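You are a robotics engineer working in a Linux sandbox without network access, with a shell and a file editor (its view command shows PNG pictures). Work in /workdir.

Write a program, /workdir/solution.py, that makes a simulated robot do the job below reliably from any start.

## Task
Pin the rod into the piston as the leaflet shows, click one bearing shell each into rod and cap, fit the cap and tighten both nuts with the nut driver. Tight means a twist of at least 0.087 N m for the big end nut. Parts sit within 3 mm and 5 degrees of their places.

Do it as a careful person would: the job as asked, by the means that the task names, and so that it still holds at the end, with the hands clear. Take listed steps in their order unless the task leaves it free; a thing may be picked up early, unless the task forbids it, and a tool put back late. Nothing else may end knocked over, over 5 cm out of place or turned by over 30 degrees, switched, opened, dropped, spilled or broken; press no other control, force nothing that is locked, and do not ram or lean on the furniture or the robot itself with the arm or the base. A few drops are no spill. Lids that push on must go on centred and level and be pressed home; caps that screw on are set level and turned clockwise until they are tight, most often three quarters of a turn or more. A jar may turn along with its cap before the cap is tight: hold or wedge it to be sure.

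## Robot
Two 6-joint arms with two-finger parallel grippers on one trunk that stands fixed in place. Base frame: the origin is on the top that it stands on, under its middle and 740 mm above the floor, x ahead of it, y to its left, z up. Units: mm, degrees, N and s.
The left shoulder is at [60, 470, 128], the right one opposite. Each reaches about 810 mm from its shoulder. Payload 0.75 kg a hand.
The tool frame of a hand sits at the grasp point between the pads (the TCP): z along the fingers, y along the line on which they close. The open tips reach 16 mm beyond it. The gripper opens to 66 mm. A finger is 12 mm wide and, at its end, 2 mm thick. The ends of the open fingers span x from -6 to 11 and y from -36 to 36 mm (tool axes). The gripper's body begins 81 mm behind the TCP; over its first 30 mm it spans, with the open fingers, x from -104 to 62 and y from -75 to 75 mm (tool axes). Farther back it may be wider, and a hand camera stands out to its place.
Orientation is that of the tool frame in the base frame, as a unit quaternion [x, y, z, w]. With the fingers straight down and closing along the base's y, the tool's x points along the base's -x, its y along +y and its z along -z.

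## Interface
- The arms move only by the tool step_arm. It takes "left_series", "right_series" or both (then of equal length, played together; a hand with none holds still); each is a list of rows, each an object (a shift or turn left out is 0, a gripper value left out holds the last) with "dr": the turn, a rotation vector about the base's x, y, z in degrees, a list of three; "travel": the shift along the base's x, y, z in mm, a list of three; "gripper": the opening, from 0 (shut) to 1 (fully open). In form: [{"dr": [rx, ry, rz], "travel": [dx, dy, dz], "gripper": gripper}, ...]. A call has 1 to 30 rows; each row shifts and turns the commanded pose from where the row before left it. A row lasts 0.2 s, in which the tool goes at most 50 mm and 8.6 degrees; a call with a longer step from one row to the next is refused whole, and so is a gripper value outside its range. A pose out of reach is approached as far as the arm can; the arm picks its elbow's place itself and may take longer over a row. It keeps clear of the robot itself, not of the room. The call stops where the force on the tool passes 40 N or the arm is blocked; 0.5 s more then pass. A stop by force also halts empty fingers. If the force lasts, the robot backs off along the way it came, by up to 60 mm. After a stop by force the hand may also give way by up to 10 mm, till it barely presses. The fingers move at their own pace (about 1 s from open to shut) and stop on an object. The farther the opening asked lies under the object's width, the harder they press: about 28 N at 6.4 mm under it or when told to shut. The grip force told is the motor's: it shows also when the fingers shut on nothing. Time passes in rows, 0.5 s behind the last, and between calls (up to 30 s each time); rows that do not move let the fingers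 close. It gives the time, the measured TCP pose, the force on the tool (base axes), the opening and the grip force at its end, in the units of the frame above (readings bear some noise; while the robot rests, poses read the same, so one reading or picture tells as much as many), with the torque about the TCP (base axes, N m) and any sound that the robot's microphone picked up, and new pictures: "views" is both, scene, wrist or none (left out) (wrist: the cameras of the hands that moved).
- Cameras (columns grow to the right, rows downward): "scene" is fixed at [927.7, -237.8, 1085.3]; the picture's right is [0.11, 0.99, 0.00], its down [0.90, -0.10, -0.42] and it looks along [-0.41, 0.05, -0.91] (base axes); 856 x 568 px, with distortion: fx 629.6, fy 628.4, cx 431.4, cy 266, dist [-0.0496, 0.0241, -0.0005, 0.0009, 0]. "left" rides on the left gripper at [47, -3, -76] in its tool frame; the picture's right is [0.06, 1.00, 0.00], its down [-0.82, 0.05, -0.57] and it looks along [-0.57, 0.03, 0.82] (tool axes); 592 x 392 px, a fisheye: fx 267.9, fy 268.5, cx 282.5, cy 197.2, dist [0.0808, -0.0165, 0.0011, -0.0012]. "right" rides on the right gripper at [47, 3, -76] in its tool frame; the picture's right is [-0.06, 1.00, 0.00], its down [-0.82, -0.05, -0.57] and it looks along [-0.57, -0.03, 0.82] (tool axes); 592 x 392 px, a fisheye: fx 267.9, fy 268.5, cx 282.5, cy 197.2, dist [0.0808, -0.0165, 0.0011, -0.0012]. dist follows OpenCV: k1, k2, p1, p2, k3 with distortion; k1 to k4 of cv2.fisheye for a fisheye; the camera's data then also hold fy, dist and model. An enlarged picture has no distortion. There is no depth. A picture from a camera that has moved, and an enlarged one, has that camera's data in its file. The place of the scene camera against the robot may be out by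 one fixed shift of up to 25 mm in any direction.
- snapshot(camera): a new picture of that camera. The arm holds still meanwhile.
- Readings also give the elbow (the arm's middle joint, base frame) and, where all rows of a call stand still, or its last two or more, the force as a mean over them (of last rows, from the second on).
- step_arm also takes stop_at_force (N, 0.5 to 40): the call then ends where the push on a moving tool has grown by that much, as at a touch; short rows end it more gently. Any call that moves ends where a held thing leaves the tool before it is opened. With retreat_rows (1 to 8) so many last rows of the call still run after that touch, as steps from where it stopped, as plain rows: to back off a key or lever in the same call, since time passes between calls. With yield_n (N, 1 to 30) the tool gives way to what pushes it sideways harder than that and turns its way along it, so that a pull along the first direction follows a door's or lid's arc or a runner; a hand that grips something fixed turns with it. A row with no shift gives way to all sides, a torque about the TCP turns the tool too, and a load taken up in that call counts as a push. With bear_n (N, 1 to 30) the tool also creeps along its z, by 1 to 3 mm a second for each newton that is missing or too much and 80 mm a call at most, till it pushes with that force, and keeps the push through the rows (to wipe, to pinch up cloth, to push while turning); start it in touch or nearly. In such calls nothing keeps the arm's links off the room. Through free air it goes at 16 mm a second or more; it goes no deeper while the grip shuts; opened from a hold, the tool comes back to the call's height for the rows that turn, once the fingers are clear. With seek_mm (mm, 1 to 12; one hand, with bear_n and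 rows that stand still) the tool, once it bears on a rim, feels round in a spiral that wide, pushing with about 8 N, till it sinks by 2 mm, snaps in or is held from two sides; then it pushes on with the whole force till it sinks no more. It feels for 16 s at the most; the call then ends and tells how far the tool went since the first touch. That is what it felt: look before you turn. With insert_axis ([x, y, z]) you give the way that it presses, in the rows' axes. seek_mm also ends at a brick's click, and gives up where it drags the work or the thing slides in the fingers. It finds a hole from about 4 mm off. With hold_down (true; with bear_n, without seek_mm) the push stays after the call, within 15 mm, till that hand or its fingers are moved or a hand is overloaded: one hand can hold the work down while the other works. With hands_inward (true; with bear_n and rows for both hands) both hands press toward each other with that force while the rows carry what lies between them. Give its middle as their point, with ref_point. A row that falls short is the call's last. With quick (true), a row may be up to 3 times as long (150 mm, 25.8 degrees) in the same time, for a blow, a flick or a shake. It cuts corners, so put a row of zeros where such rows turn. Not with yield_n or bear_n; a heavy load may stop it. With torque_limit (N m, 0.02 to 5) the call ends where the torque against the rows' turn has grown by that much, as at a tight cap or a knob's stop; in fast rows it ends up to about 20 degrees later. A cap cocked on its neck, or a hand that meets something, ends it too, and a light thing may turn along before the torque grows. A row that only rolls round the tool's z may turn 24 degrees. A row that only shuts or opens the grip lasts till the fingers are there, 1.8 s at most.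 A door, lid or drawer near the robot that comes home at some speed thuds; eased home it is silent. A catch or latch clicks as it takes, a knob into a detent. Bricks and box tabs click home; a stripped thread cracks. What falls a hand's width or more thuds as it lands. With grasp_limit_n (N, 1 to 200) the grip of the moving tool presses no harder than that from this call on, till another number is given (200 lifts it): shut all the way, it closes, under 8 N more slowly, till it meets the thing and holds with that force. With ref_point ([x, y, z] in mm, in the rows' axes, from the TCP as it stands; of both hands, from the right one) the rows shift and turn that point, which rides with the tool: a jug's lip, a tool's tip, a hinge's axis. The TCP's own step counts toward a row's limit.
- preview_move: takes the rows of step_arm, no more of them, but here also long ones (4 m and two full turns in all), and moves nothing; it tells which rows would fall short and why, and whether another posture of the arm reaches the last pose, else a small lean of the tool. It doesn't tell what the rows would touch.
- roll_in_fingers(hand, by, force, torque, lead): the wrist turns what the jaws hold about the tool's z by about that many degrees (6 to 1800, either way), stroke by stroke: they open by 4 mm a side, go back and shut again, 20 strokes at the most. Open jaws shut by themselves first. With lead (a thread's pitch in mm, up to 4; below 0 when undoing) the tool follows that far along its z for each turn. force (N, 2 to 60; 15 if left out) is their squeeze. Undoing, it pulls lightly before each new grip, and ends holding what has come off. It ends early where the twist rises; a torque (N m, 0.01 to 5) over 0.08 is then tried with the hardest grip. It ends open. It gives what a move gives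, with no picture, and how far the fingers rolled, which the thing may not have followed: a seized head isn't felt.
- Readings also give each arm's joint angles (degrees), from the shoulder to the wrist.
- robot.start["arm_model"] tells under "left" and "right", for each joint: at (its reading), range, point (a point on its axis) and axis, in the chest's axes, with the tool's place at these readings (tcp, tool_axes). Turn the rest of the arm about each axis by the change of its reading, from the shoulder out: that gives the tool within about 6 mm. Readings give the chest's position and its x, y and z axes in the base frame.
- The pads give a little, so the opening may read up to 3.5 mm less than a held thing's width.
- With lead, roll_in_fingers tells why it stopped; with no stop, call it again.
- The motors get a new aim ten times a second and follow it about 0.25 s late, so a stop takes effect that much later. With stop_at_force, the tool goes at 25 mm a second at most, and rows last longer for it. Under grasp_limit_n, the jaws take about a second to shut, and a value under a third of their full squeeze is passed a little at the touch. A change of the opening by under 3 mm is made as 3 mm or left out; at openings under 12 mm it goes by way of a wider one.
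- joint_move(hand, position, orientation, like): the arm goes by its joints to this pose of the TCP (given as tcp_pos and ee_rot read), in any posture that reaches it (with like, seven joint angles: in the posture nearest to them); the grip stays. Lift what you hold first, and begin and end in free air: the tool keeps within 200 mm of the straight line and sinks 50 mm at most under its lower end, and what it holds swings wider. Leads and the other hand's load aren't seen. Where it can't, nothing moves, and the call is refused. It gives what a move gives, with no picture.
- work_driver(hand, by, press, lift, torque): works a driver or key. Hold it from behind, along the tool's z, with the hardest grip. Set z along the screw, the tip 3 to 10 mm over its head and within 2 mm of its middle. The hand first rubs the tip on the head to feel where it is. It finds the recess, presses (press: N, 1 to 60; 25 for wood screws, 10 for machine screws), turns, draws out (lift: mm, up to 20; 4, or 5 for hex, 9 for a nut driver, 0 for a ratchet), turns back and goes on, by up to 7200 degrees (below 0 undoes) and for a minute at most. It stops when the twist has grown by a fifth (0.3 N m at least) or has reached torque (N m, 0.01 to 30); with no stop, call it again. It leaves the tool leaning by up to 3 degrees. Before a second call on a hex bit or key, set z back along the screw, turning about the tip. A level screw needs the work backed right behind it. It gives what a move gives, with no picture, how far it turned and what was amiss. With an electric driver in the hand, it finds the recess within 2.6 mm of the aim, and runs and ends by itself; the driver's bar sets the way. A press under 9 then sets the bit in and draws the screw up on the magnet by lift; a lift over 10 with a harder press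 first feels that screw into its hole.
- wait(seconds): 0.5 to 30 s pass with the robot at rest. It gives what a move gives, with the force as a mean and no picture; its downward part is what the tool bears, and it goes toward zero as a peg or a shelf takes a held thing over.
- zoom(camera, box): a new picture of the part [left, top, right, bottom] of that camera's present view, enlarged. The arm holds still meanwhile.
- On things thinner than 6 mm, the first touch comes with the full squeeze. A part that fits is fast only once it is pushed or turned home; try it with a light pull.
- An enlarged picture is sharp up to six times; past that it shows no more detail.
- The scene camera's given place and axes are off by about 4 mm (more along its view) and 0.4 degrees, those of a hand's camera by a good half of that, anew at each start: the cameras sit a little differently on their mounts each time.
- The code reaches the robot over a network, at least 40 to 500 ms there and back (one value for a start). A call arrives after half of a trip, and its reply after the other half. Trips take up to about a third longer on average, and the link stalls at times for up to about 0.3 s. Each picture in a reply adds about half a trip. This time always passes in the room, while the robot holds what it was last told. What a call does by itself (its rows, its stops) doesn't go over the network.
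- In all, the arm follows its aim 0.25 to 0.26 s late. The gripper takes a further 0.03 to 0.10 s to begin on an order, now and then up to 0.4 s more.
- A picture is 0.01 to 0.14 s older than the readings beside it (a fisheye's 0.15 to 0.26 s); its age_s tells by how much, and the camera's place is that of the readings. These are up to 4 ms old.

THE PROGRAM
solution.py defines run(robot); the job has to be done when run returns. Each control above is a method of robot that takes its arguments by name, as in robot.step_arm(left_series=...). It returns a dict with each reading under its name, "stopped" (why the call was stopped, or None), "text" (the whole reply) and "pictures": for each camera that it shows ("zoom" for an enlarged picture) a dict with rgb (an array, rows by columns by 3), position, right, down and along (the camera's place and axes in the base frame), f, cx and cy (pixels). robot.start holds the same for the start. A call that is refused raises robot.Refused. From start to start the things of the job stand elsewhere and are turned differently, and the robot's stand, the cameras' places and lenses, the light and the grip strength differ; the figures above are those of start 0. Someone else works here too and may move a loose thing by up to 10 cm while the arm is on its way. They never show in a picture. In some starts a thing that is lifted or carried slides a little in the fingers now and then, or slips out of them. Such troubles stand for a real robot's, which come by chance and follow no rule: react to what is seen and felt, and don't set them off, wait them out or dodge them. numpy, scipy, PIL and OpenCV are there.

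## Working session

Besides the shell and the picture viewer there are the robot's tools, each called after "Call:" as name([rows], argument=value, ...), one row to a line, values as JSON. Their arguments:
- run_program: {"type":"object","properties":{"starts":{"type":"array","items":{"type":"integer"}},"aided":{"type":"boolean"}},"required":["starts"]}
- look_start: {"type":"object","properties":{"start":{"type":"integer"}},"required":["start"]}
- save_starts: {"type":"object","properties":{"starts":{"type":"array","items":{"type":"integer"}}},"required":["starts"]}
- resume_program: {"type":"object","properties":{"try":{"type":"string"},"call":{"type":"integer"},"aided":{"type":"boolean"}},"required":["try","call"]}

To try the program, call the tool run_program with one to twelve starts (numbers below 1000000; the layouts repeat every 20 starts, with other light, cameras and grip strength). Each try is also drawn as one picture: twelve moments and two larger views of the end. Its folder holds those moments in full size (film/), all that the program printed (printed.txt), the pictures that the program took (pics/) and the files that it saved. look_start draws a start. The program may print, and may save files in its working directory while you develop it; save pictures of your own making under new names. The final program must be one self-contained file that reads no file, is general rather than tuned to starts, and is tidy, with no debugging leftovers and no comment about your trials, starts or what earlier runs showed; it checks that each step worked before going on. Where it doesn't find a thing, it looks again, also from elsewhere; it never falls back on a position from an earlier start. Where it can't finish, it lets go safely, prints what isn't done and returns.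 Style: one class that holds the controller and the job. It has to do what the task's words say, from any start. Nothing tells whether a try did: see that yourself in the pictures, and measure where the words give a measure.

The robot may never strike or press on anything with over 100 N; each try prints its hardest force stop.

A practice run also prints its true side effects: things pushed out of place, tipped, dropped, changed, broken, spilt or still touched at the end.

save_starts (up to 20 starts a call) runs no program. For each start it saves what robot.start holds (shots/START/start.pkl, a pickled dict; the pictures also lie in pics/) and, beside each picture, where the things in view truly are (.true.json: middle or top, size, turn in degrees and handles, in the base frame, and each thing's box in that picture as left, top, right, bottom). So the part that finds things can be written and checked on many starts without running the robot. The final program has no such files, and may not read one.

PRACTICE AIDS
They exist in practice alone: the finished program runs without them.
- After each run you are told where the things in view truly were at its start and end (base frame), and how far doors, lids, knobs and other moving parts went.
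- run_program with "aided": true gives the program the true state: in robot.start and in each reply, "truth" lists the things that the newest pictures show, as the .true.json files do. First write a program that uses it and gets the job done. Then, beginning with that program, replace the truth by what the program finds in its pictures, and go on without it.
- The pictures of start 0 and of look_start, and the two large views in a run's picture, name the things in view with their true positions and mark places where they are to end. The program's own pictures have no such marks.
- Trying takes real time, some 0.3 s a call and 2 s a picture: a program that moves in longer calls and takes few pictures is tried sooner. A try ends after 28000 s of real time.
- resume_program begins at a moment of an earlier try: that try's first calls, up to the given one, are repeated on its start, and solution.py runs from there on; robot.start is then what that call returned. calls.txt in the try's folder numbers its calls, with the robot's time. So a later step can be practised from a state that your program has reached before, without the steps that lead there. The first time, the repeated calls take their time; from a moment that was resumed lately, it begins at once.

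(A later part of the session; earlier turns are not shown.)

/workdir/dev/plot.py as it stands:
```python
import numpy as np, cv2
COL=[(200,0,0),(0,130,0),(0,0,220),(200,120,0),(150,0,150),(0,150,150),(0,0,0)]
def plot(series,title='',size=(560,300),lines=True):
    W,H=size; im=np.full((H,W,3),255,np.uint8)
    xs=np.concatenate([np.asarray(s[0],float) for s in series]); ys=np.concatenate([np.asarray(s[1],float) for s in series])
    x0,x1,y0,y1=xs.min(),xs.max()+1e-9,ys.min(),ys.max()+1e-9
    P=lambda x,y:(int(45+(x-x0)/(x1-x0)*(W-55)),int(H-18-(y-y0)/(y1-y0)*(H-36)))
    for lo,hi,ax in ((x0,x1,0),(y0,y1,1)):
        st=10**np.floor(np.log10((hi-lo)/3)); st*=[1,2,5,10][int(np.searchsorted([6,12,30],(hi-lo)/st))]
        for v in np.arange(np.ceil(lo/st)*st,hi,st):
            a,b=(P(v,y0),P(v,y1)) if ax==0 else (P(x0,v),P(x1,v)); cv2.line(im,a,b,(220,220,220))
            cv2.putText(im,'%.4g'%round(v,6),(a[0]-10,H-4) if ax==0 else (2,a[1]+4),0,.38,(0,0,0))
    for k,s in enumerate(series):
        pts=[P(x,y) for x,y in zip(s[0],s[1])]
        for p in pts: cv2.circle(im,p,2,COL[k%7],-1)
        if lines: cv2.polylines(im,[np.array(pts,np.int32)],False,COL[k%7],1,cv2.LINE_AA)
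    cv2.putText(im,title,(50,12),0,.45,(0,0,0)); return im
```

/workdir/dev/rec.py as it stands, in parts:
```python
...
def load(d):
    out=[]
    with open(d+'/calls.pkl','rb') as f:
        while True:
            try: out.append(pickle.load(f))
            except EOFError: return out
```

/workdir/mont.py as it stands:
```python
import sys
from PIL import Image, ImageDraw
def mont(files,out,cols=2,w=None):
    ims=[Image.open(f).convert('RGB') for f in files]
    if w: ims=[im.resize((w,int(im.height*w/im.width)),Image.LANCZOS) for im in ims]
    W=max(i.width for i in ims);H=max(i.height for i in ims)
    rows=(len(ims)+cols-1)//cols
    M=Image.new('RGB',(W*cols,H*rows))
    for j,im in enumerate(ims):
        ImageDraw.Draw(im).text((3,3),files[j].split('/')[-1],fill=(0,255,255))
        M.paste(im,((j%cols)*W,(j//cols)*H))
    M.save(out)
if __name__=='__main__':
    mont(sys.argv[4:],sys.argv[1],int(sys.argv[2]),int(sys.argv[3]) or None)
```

```bash
cd /workdir && cat dev/kin.py dev/tools.py dev/rec.py dev/t_scene.py build.py
```

```text
from geo import *
UPPER, FORE, HAND, ELBOW_OFFSET = 305.9, 300.0, 199.7, 11.31
SHOULDER={'left':np.array([60,470,128.]),'right':np.array([60,-470,128.])}
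LIMITS=np.array([(-175,175),(-104,70),(2,178),(-175,175),(-105,126),(-175,175)],float)
def spin(axis,angle):
    c,s=np.cos(np.radians(angle)),np.sin(np.radians(angle))
    return np.array([[c,0,s],[0,1,0],[-s,0,c]] if axis=='y' else [[c,-s,0],[s,c,0],[0,0,1]])
def chain(h,q):
    """tool pose, joint points, joint axes"""
    R1=spin('z',q[0]); elbow=SHOULDER[h]+R1@spin('y',q[1]+ELBOW_OFFSET)@Z*UPPER
    R3=R1@spin('y',q[1]+q[2]); wrist=elbow+R3@Z*FORE
    R4=R3@spin('z',q[3]); R6=R4@spin('y',q[4])@spin('z',q[5])
    T=np.eye(4); T[:3,:3]=R6; T[:3,3]=wrist+R6[:,2]*HAND
    return T,np.array([SHOULDER[h],SHOULDER[h],elbow,wrist,wrist,wrist]),np.array([Z,R1[:,1],R1[:,1],R3[:,2],R4[:,1],R6[:,2]])
def fk(h,q): return chain(h,q)[0]
def jac(h,q):
    """mm and degrees per degree"""
    T,P,A=chain(h,q); return np.r_[np.cross(A,T[:3,3]-P).T*np.pi/180,A.T]
def ik(h,T,near=None):
    w=T[:3,3]-HAND*T[:3,2]-SHOULDER[h]; r=norm(w)
    c=(r*r-UPPER**2-FORE**2)/(2*UPPER*FORE)
    if abs(c)>1: return None
    bend=np.arccos(c)
    upper=np.degrees(np.arctan2(np.hypot(*w[:2]),w[2])-np.arctan2(FORE*np.sin(bend),UPPER+FORE*c))
    q=[np.degrees(np.arctan2(w[1],w[0])),upper-ELBOW_OFFSET,np.degrees(bend)+ELBOW_OFFSET]
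    W=(spin('z',q[0])@spin('y',q[1]+q[2])).T@T[:3,:3]
    opts=[]
    for s in (1,-1):
        o=np.r_[q,np.degrees([np.arctan2(s*W[1,2],s*W[0,2]),s*np.arccos(np.clip(W[2,2],-1,1)),np.arctan2(s*W[2,1],-s*W[2,0])])]
        if near is not None: o[[3,5]]+=360*np.round((near[[3,5]]-o[[3,5]])/360)
        opts.append(o)
    return opts[0] if near is None else min(opts,key=lambda o:np.abs(o-near).sum())
def qread(r,h):
    q=np.delete(np.array(r[h+'_joint angles'],float),2)
    return q*[-1,1,1,-1,1,-1] if h=='left' else q
import json, glob, pickle, numpy as np, cv2
from PIL import Image
from core import *
def loadpic(path):
    p=json.load(open(path.replace('.png','.json')))
    p={k:(np.array(v) if isinstance(v,list) else v) for k,v in p.items()}
    p['rgb']=np.array(Image.open(path).convert('RGB')); p['name']=path
    return p
def overlay(pic,cam,bodies,scale=1,spacing=3,colors=None):
    im=pic['rgb'].copy()
    if scale!=1: im=cv2.resize(im,None,fx=scale,fy=scale,interpolation=cv2.INTER_CUBIC)
    vis=visible_edges(pic,cam,bodies,spacing)
    cols=[(0,255,0),(0,255,255),(255,0,255),(60,60,255),(255,255,0),(255,0,0)]
    for k,((s,T),ix) in enumerate(zip(bodies,vis)):
        if not len(ix): continue
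        px=project(pic,apply(inv(cam)@T,s.points[ix]))
        for u in (px+0.5)*scale-0.5:
            cv2.circle(im,(int(round(u[0]*16)),int(round(u[1]*16))),12,cols[k%6] if colors is None else colors[k],-1,cv2.LINE_AA,4)
    return im
def tile(ims,out,cols=2,w=None):
    if w: ims=[cv2.resize(i,(w,int(i.shape[0]*w/i.shape[1])),interpolation=cv2.INTER_AREA) for i in ims]
    W=max(i.shape[1] for i in ims);H=max(i.shape[0] for i in ims);rows=(len(ims)+cols-1)//cols
    M=np.zeros((H*rows,W*cols,3),np.uint8)
    for j,i in enumerate(ims): M[(j//cols)*H:(j//cols)*H+i.shape[0],(j%cols)*W:(j%cols)*W+i.shape[1]]=i
    Image.fromarray(M).save(out)
BOARD={s:pose((555,30,0)) for s in range(20)}
BOARD.update({5:pose((505,-20,0)),15:pose((505,-20,0)),9:pose((555,-20,0)),10:pose((555,-70,0)),11:pose((505,-70,0)),16:pose((371.2,-10.9,0),(0,0,45))})
from rec import load
def toolpose(r,h):
    T=np.eye(4); T[:3,:3]=Rotation.from_quat(r[h+'_ee_rot']).as_matrix(); T[:3,3]=r[h+'_tcp_pos']; return T
def runpics(d):
    """[(picture, call name, kwargs, last reply with readings)] in order"""
    files=sorted(glob.glob(d+'/pics/*.png')); out=[]; last=None; used={}
    for n,name,kw,r,dt in load(d):
        if 'left_tcp_pos' in r: last=r
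        for c in r['pictures']:
            fs=[f for f in files if f.endswith('_'+c+'.png')]; i=used.get(c,0); used[c]=i+1
            p=loadpic(fs[i]); p['cam']=kw.get('camera',c); p['call']=n; out.append((p,name,kw,last))
    return out
import pickle, time
class Rec:
    """dev only: records calls and replies"""
    def __init__(s, robot):
        s.r=robot; s.start=robot.start; s.Refused=robot.Refused; s.f=open('calls.pkl','wb'); s.n=0
        s.put('start',{},robot.start,0)
    def put(s,name,kw,r,dt):
        q=dict(r); q['pictures']={c:{k:v for k,v in p.items() if k!='rgb'} for c,p in r.get('pictures',{}).items()}
        pickle.dump((s.n,name,kw,q,dt),s.f); s.f.flush(); s.n+=1
    def __getattr__(s,name):
        def f(**kw):
            t=time.time()
            r=getattr(s.r,name)(**kw); s.put(name,kw,r,time.time()-t); return r
        return f
def load(d):
    out=[]
    with open(d+'/calls.pkl','rb') as f:
        while True:
            try: out.append(pickle.load(f))
            except EOFError: return out
from tools import *
import time,sys
np.set_printoptions(precision=1,suppress=True,linewidth=200)
M=dict(board=board_model(),piston=piston_model(),rod=rod_model(),cap=cap_model(),pin=pin_model(),driver=driver_model(),leaflet=leaflet_model()); M['shell 1']=M['shell 2']=shell_model()
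print({k:(len(m.shape.points),len(m.shape.triangles)) for k,m in M.items()})
def world():
    t={n:Record(pose=pose(p),parent=None,shape=M[n].shape) for n,p in HOMES.items()}; t['board']=Record(pose=np.eye(4),parent=None,shape=M['board'].shape); return t
if __name__=='__main__':
  ims=[]
  for s in range(20):
    t0=time.time(); p=straightened(loadpic(f'/workdir/shots/{s}/pics/000_scene.png')); cam=camera_pose(p)
    H=search_plane(p,cam,M['board'].shape,np.eye(4),np.arange(280,700,10),np.arange(-240,241,10),np.arange(-75,76,3),3,4); t1=time.time()
    out=[]
    for B,sc in H:
        t=world(); t['scene']=Record(pose=inv(B)@cam,parent=None,shape=None); L=inv(t['scene'].pose)
        c=carried(t['scene'].pose); cov=c@spread(12,(.4,.4,2))@c.T+spread(1,.3)
        r=fit([Record(picture=p,carrier='scene',mount=np.eye(4))],t,{'scene':cov},set(t)); out.append((r.score,sc,r,t))
    _,sc,r,t=max(out,key=lambda o:o[0]); B=cam@inv(t['scene'].pose); t2=time.time()
    H2=search_plane(p,t['scene'].pose,M['leaflet'].shape,LEAFLET_LEAN,np.arange(-460,-200,8),np.arange(-260,261,8),np.arange(-30,31,2),2,3); o2=[]
    for T,s2 in H2:
        t['leaflet']=Record(pose=T,parent=None,shape=M['leaflet'].shape); c=carried(LEAFLET_LEAN)
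        r2=fit([Record(picture=p,carrier='scene',mount=np.eye(4))],t,{'leaflet':c@spread((6,6,.5),(.1,.1,1.5))@c.T},{'leaflet'}); o2.append((r2.score,r2.match.get('leaflet'),t['leaflet'].pose))
    _,m,T=max(o2,key=lambda o:o[0]); t['leaflet'].pose=T
    tr=[x for x in json.load(open(f'/workdir/shots/{s}/pics/000_scene.true.json'))['things'] if x['name']=='piston leaflet']
    e=twist_of(inv(pose((*tr[0]['centre'][:2],0),(0,0,tr[0]['yaw']-90)))@BOARD[s]@T@inv(LEAFLET_LEAN))[[0,1,5]] if tr else None
    print(s,twist_of(inv(BOARD[s])@B),[(int(o[0]),round(o[1],2)) for o in out],'%.2f'%r.match['board'][0],'| leaflet',e,'%.2f'%m[0],[int(o[0]) for o in o2],'%.1f %.1f %.1f'%(t1-t0,t2-t1,time.time()-t2))
"""python build.py [final | SCRIPT]: concatenates src into dev/core.py; solution.py is the final file or a dev stub"""
import sys,glob
src=''.join(open(f).read() for f in sorted(glob.glob('/workdir/src/*.py')))
open('/workdir/dev/core.py','w').write(src)
if len(sys.argv)>1:
    open('/workdir/solution.py','w').write(src if sys.argv[1]=='final' else "import sys; sys.path.insert(0,'/workdir/dev')\n"+open(f'/workdir/dev/{sys.argv[1]}.py').read())
```

View /workdir/start0/pics/000_scene.png

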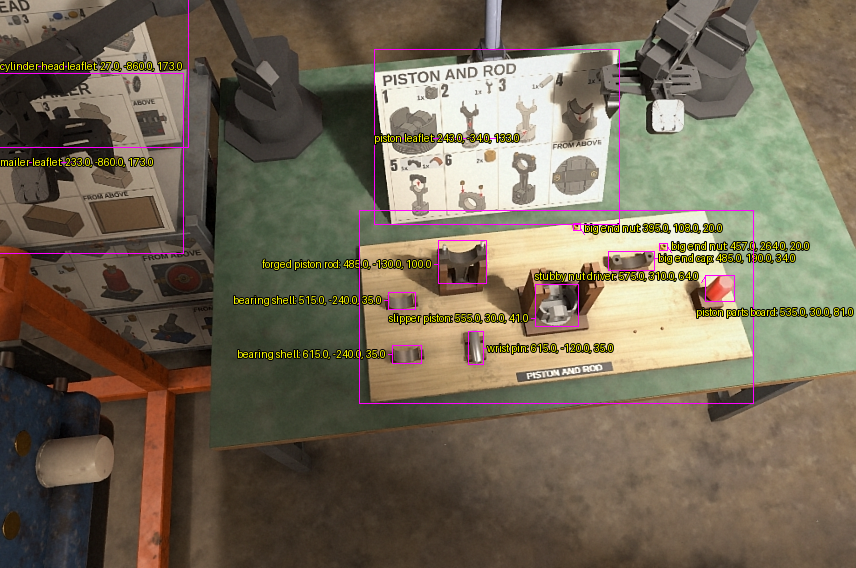

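```bash
cd /workdir && ls runs runs/00[3-9]*/ | head -150; cat solution.py; cat dev/an2.py; python - <<'E'
import json
print(json.dumps(json.load(open('shots/0/pics/000_scene.true.json')))[:3000])
E
```

```text
runs:
002_start2
003_start11
003_start13
003_start14
003_start17
003_start18
003_start6
003_start8
004_start0
005_start14
005_start8
006_start0
006_start1
007_start0
008_start0
009_start0
009_start1
009_start12
009_start13
009_start17
009_start19
009_start3
009_start4
009_start6
009_start7

runs/003_start11/:
calls.txt
film
film.png
pics
printed.txt
solution.py

runs/003_start13/:
calls.txt
film
film.png
pics
printed.txt
solution.py

runs/003_start14/:
calls.txt
film
film.png
pics
printed.txt
solution.py

runs/003_start17/:
calls.txt
film
film.png
pics
printed.txt
solution.py

runs/003_start18/:
calls.txt
film
film.png
pics
printed.txt
solution.py

runs/003_start6/:
calls.txt
film
film.png
pics
printed.txt
solution.py

runs/003_start8/:
calls.txt
film
film.png
pics
printed.txt
solution.py

runs/004_start0/:
calls.pkl
calls.txt
film
film.png
log.txt
pics
printed.txt
solution.py

runs/005_start14/:
calls.pkl
calls.txt
film
film.png
pics
printed.txt
solution.py

runs/005_start8/:
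calls.pkl
calls.txt
film
film.png
pics
printed.txt
solution.py

runs/006_start0/:
calls.pkl
calls.txt
film
film.png
pics
printed.txt
solution.py

runs/006_start1/:
calls.pkl
calls.txt
film
film.png
pics
printed.txt
solution.py

runs/007_start0/:
calls.pkl
calls.txt
film
film.png
pics
printed.txt
solution.py

runs/008_start0/:
calls.pkl
calls.txt
film
film.png
pics
printed.txt
solution.py

runs/009_start0/:
calls.pkl
calls.txt
import sys; sys.path.insert(0,'/workdir/dev')
import numpy as np
from rec import Rec
from tools import *
from kin import *
def tp(p,tilt,az,roll=0):
    T=pose(p); T[:3,:3]=spin('z',az)@spin('y',180-tilt)@spin('z',roll); return T
def run(robot):
    robot=Rec(robot); H=('left','right')
    cmd={h:toolpose(robot.start,h) for h in H}; qc={h:ik(h,cmd[h],qread(robot.start,h)) for h in H}
    def go(q,n=None,pad=0):
        n=n or int(max(np.abs((q[h]-qc[h])/[3,3,3,6,6,6]).max() for h in H))+1
        kw={}
        for h in H:
            rows=[]
            for k in range(n):
                T=fk(h,qc[h]+(q[h]-qc[h])*(k+1)/n); rows.append({'travel':list(T[:3,3]-cmd[h][:3,3]),'dr':list(turn_of(T@inv(cmd[h])))}); cmd[h]=T
            kw[h+'_series']=rows+[{}]*pad; qc[h]=q[h].copy()
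        return robot.step_arm(**kw)
    def to(l,r): go({'left':ik('left',l,qc['left']),'right':ik('right',r,qc['right'])})
    to(tp((440,200,300),15,-10),tp((450,-260,300),15,10))
    for g in (1,0.55,0.25,0):
        robot.step_arm(left_series=[{'gripper':g}]+[{}]*3,right_series=[{'gripper':g}]+[{}]*3)
        for h in H: robot.zoom(camera=h,box=[100,50,480,300] if g!=0.25 else [0,0,592,392])
from tools import *
from kin import *
from plot import plot
def qbest(r,h):
    q0=qread(r,h); T=toolpose(r,h); q=q0.copy()
    F,P,A=chain(h,q); J=jac(h,q); Je=np.cross(A,P[2]-P).T*np.pi/180; Je[:,2:]=0
    M=np.r_[J[:3]/.1,J[3:]/.04,Je/.1,np.eye(6)/.04]; b=np.r_[(T[:3,3]-F[:3,3])/.1,turn_of(T@inv(F))/.04,(r[h+'_elbow']-P[2])/.1,np.zeros(6)]
    return q+np.linalg.lstsq(M,b,rcond=None)[0]
def series(d,h):
    C=load(d); cmd=toolpose(C[0][3],h); rows=[]
    for n,name,kw,r,dt in C:
        if 'left_tcp_pos' not in r: continue
        for row in kw.get(h+'_series',[]):
            cmd[:3,3]+=row.get('travel',[0,0,0]); cmd[:3,:3]=pose(turn=row.get('dr',[0,0,0]))[:3,:3]@cmd[:3,:3]
        q=qbest(r,h); rows.append(np.r_[r['t'],q,ik(h,cmd,q),r[h+'_ft_force'],r[h+'_moment']])
    return np.array(rows)
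if __name__=='__main__':
    ims=[]
    S=[series('/workdir/runs/006_start0','left'),series('/workdir/runs/006_start1','right')]
    for j in range(6):
        for A,(a,b) in ((S[0],(2,56)),(S[0],(57,111)),(S[1],(2,56))):
            A=A[a:b]; ims.append(plot([(A[:,0],A[:,7+j]-A[0,7+j]),(A[:,0],A[:,1+j]-A[0,7+j])],f'joint {j} q={A[0,1+j]:.0f}',(560,270)))
    tile(ims,'/workdir/pics/m.png',3)
{"time_s": 0.0, "things": [{"name": "forged piston rod", "centre": [485.0, -130.0, 100.0], "size": [78.0, 20.0, 166.0], "yaw": 90.0, "tilt": 0, "foot_top_z": [16.0, 183.0], "box": [438, 240, 486, 283]}, {"name": "wrist pin", "centre": [615.0, -120.0, 35.0], "size": [18.0, 18.0, 56.0], "yaw": 90.0, "tilt": 90, "foot_top_z": [26.0, 44.0], "box": [468, 331, 483, 364]}, {"name": "big end cap", "centre": [485.0, 190.0, 34.0], "size": [78.0, 20.0, 29.0], "yaw": 90.0, "tilt": 0, "foot_top_z": [19.0, 48.0], "box": [608, 251, 654, 270]}, {"name": "bearing shell", "centre": [615.0, -240.0, 35.0], "size": [47.0, 21.0, 23.0], "yaw": 90.0, "tilt": 0, "foot_top_z": [23.0, 47.0], "box": [392, 345, 421, 363]}, {"name": "bearing shell", "centre": [515.0, -240.0, 35.0], "size": [47.0, 21.0, 23.0], "yaw": 90.0, "tilt": 0, "foot_top_z": [23.0, 47.0], "box": [388, 292, 415, 309]}, {"name": "big end nut", "centre": [395.0, 108.0, 20.0], "size": [10.0, 12.0, 9.0], "yaw": 117.0, "tilt": 0, "foot_top_z": [15.0, 24.0], "box": [573, 223, 580, 230]}, {"name": "big end nut", "centre": [457.0, 264.0, 20.0], "size": [10.0, 12.0, 9.0], "yaw": -54.0, "tilt": 0, "foot_top_z": [15.0, 24.0], "box": [659, 243, 667, 250]}, {"name": "mailer leaflet", "centre": [233.0, -860.0, 173.0], "size": [420.0, 193.0, 265.0], "yaw": 90.0, "tilt": 0, "foot_top_z": [40.0, 305.0], "box": [-27, 73, 183, 253]}, {"name": "piston leaflet",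 "centre": [243.0, -34.0, 133.0], "size": [420.0, 193.0, 265.0], "yaw": 90.0, "tilt": 0, "foot_top_z": [0.0, 265.0], "box": [374, 49, 619, 224]}, {"name": "stubby nut driver", "centre": [575.0, 310.0, 64.0], "size": [28.0, 32.0, 98.0], "yaw": 90.0, "tilt": 0, "foot_top_z": [15.0, 113.0], "box": [705, 275, 734, 301]}, {"name": "piston parts board", "centre": [535.0, 30.0, 81.0], "size": [680.0, 300.0, 161.0], "yaw": 90.0, "tilt": 0, "foot_top_z": [0.0, 161.0], "box": [359, 210, 753, 403]}, {"name": "slipper piston", "centre": [555.0, 30.0, 41.0], "size": [72.0, 71.0, 52.0], "yaw": 90.0, "tilt": 0, "foot_top_z": [15.0, 67.0], "box": [535, 284, 578, 326]}, {"name": "cylinder head leaflet", "centre": [27.0, -860.0, 173.0], "size": [420.0, 193.0, 265.0], "yaw": 90.0, "tilt": 0, "foot_top_z": [40.0, 305.0], "box": [-27, -16, 188, 147]}]}
```

```bash
cd /workdir && ls runs/002_start2/pics runs/004_start0/pics runs/005_start14/pics runs/005_start8/pics runs/007_start0/pics runs/008_start0/pics; ls pics; cat runs/002_start2/calls.txt | head -30
```

```text
runs/002_start2/pics:
000_left.json
000_left.png
000_right.json
000_right.png
000_scene.json
000_scene.png
001_zoom.json
001_zoom.png
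002_zoom.json
002_zoom.png
003_zoom.json
003_zoom.png
004_zoom.json
004_zoom.png
005_zoom.json
005_zoom.png
006_zoom.json
006_zoom.png
007_zoom.json
007_zoom.png
008_zoom.json
008_zoom.png
009_zoom.json
009_zoom.png
010_zoom.json
010_zoom.png

runs/004_start0/pics:
000_left.json
000_left.png
000_right.json
000_right.png
000_scene.json
000_scene.png
002_left.json
002_left.png
006_left.json
006_left.png
007_zoom.json
007_zoom.png
008_zoom.json
008_zoom.png
010_zoom.json
010_zoom.png
070_zoom.json
070_zoom.png
072_left.json
072_left.png
073_zoom.json
073_zoom.png
078_left.json
078_left.png
079_scene.json
079_scene.png
080_zoom.json
080_zoom.png

runs/005_start14/pics:
000_left.json
000_left.png
000_right.json
000_right.png
000_scene.json
000_scene.png
004_zoom.json
004_zoom.png
007_zoom.json
007_zoom.png
009_zoom.json
009_zoom.png
011_zoom.json
011_zoom.png
015_zoom.json
015_zoom.png
016_zoom.json
016_zoom.png
018_zoom.json
018_zoom.png
019_zoom.json
019_zoom.png
022_zoom.json
022_zoom.png
023_zoom.json
023_zoom.png

runs/005_start8/pics:
000_left.json
000_left.png
000_right.json
000_right.png
000_scene.json
000_scene.png
004_zoom.json
004_zoom.png
007_zoom.json
007_zoom.png
009_zoom.json
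009_zoom.png
011_zoom.json
011_zoom.png
015_zoom.json
015_zoom.png
016_zoom.json
016_zoom.png
018_zoom.json
018_zoom.png
019_zoom.json
019_zoom.png
022_zoom.json
022_zoom.png
023_zoom.json
023_zoom.png

runs/007_start0/pics:
000_left.json
000_left.png
000_right.json
000_right.png
000_scene.json
000_scene.png

runs/008_start0/pics:
000_left.json
000_left.png
000_right.json
000_right.png
000_scene.json
000_scene.png
all0.png
all1.png
m.png
m2.png
1 0.1 s zoom
2 0.3 s zoom
3 0.6 s zoom
4 0.8 s zoom
5 1.0 s zoom
6 1.2 s zoom
7 1.4 s zoom
8 1.7 s zoom
9 1.9 s zoom
10 2.1 s zoom
```

```bash
cd /workdir && python mont.py pics/m.png 4 480 runs/005_start14/pics/0{04,07,09,11,15,16,18,19,22,23}_zoom.png runs/004_start0/pics/0{07,73}_zoom.png && python mont.py pics/m2.png 3 600 runs/002_start2/pics/00{1,2,3,4,5,6}_zoom.png
```

```text
(no output)
```

View /workdir/pics/m.png

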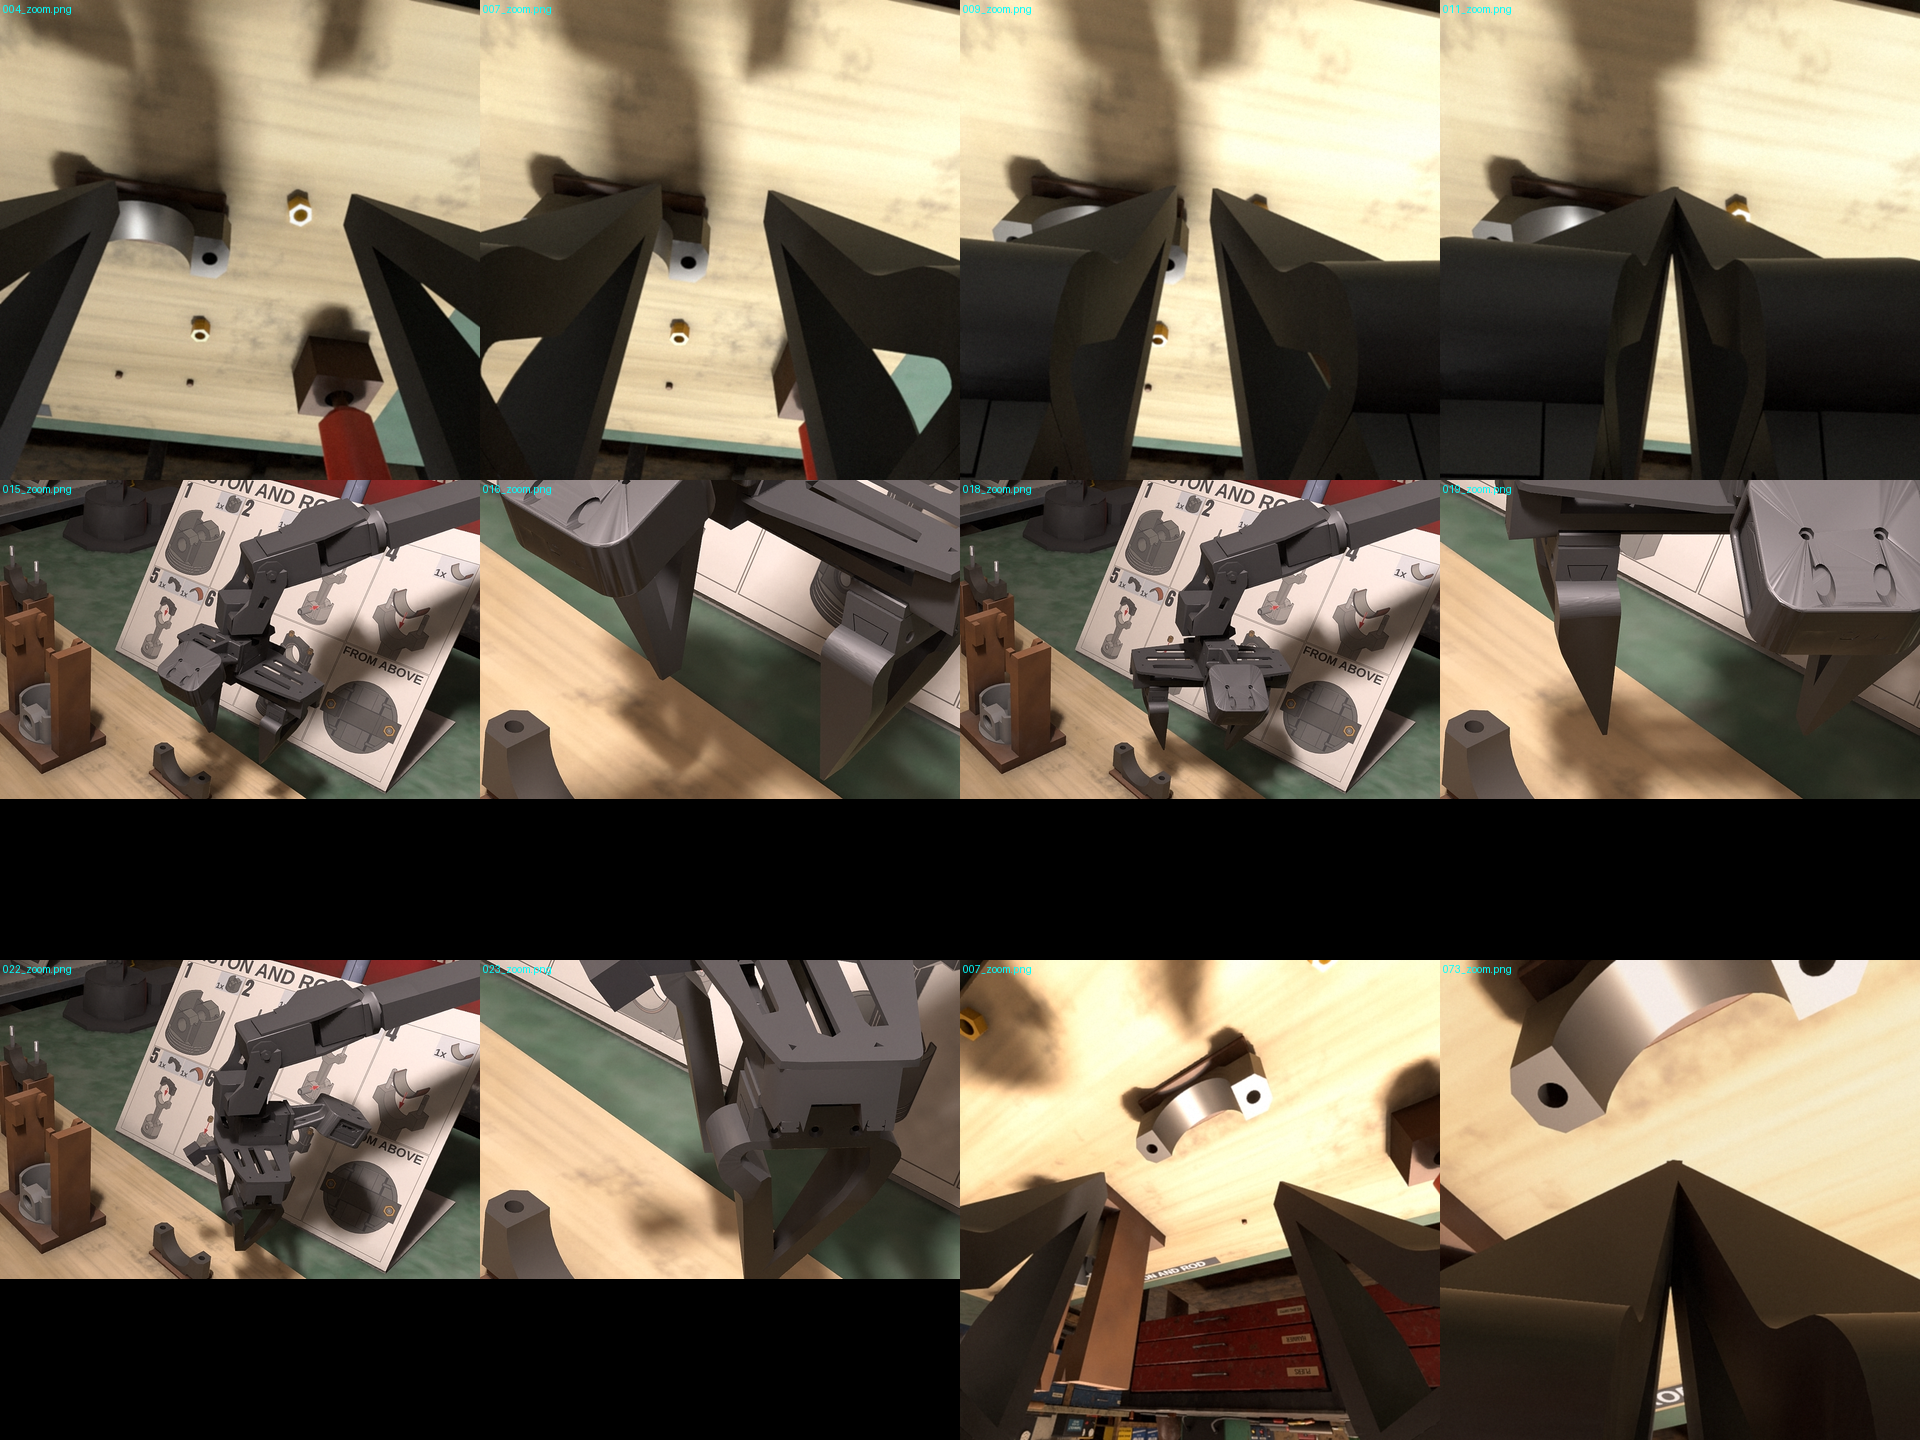

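View /workdir/pics/m2.png

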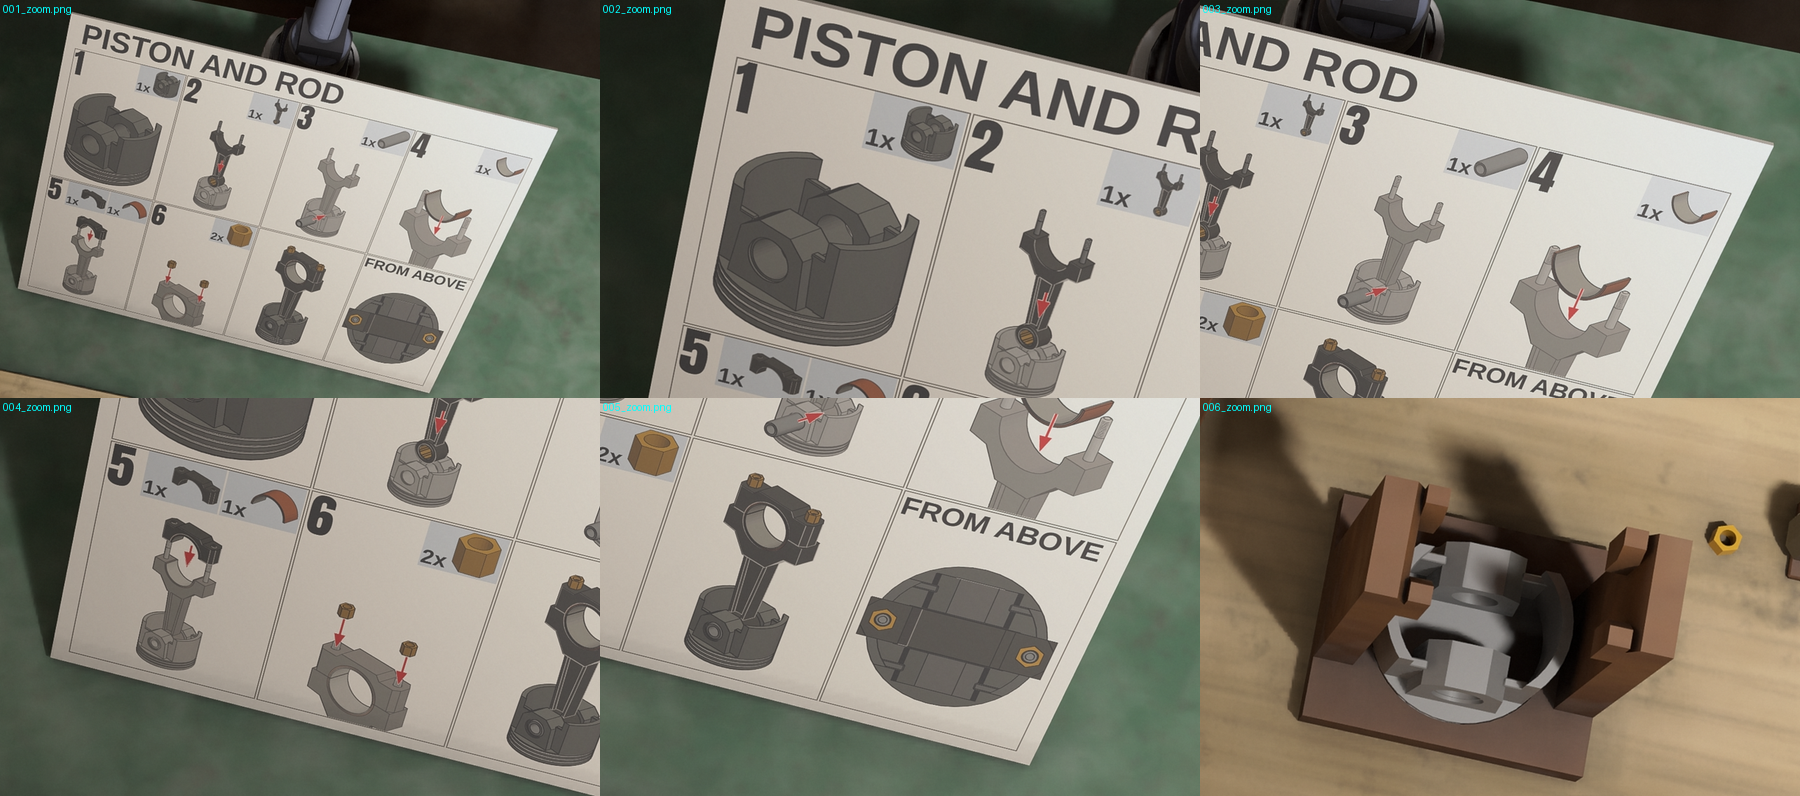

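```bash
cd /workdir && python - <<'E'
import pickle,numpy as np
np.set_printoptions(precision=1,suppress=True,linewidth=200)
for s in (0,2,5,10,16):
    d=pickle.load(open(f'shots/{s}/start.pkl','rb'))
    if s==0: print(d.keys()); print(d['arm_model']['left'])
    print(s,d['chest position'],[ (d['arm_model'][h]['joints'][1]['point'] if isinstance(d['arm_model'][h],dict) and 'joints' in d['arm_model'][h] else None) for h in('left','right')])
E
sed -n 1,200p runs/007_start0/solution.py | head -60
```

```text
dict_keys(['stopped', 'text', 't', 'left_tcp_pos', 'left_ee_rot', 'left_ft_force', 'left_moment', 'left_finger_gap', 'left_gripper_force', 'left_joint angles', 'left_elbow', 'right_tcp_pos', 'right_ee_rot', 'right_ft_force', 'right_moment', 'right_finger_gap', 'right_gripper_force', 'right_joint angles', 'right_elbow', 'chest position', 'chest axes', 'pictures', 'arm_model'])
{'at': [50.02, 5.11, 0.0, 81.79, 0.15, 93.95, 49.77], 'range': [[-175.0, 175.0], [-104.0, 70.0], [0.0, 0.0], [2.0, 178.0], [-175.0, 175.0], [-105.0, 126.0], [-175.0, 175.0]], 'point': [[60.0, 470.0, -48.0], [60.0, 470.0, 0.0], [60.0, 470.0, 0.0], [115.3, 404.1, 293.5], [243.6, 251.0, 304.3], [307.8, 174.5, 309.7], [306.6, 175.5, 205.0]], 'axis': [[0.0, 0.0, -1.0], [0.7663, 0.6425, 0.0], [0.0, 0.0, 0.0], [0.7663, 0.6425, 0.0], [-0.6416, 0.7652, -0.054], [0.7664, 0.6424, -0.0026], [0.0115, -0.0097, 0.9999]], 'slides': [False, False, False, False, False, False, False], 'tcp': [305.5, 176.4, 110.0], 'tool_axes': [[-0.9999, 0.0037, 0.0107], [0.0038, 0.9999, 0.0096], [-0.0107, 0.0097, -0.9999]]}
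0 [-0.2, -0.1, 128.3] [None, None]
2 [-0.0, 0.0, 128.0] [None, None]
5 [-0.0, 0.1, 127.9] [None, None]
10 [-0.1, 0.1, 128.0] [None, None]
16 [0.1, -0.1, 128.0] [None, None]
import sys; sys.path.insert(0,'/workdir/dev')
import numpy as np
from rec import Rec
from tools import *
from kin import *
def tp(p,tilt,az,roll=0):
    T=pose(p); T[:3,:3]=spin('z',az)@spin('y',180-tilt)@spin('z',roll); return T
def run(robot):
    robot=Rec(robot); H=('left','right')
    cmd={h:toolpose(robot.start,h) for h in H}; qc={h:ik(h,cmd[h],qread(robot.start,h)) for h in H}
    def go(q,n=None,pad=0):
        n=n or int(max(np.abs((q[h]-qc[h])/[3,3,3,6,6,6]).max() for h in H))+1
        kw={}
        for h in H:
            rows=[]
            for k in range(n):
                T=fk(h,qc[h]+(q[h]-qc[h])*(k+1)/n); rows.append({'travel':list(T[:3,3]-cmd[h][:3,3]),'dr':list(turn_of(T@inv(cmd[h])))}); cmd[h]=T
            kw[h+'_series']=rows+[{}]*pad; qc[h]=q[h].copy()
        return robot.step_arm(**kw)
    def to(l,r): go({'left':ik('left',l,qc['left']),'right':ik('right',r,qc['right'])})
    to(tp((400,220,280),10,-20),tp((450,-620,300),10,0))
    to(tp((480,230,170),20,-30),tp((560,-300,170),25,0)); q0={h:qc[h].copy() for h in H}
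    step=np.array([1,1,-1,1,1,1.])
    for k in range(8): robot.step_arm(left_series=[{}],right_series=[{}])
    for k in range(8): robot.step_arm(left_series=[{'travel':[0,0,0.001]}],right_series=[{'travel':[0,0,0.001]}]); 
    for n,pad in ((1,0),(1,3),(6,0)):
        for k in range(12): go({h:q0[h]+step*1.5*(-1)**k for h in H},n,pad)
```

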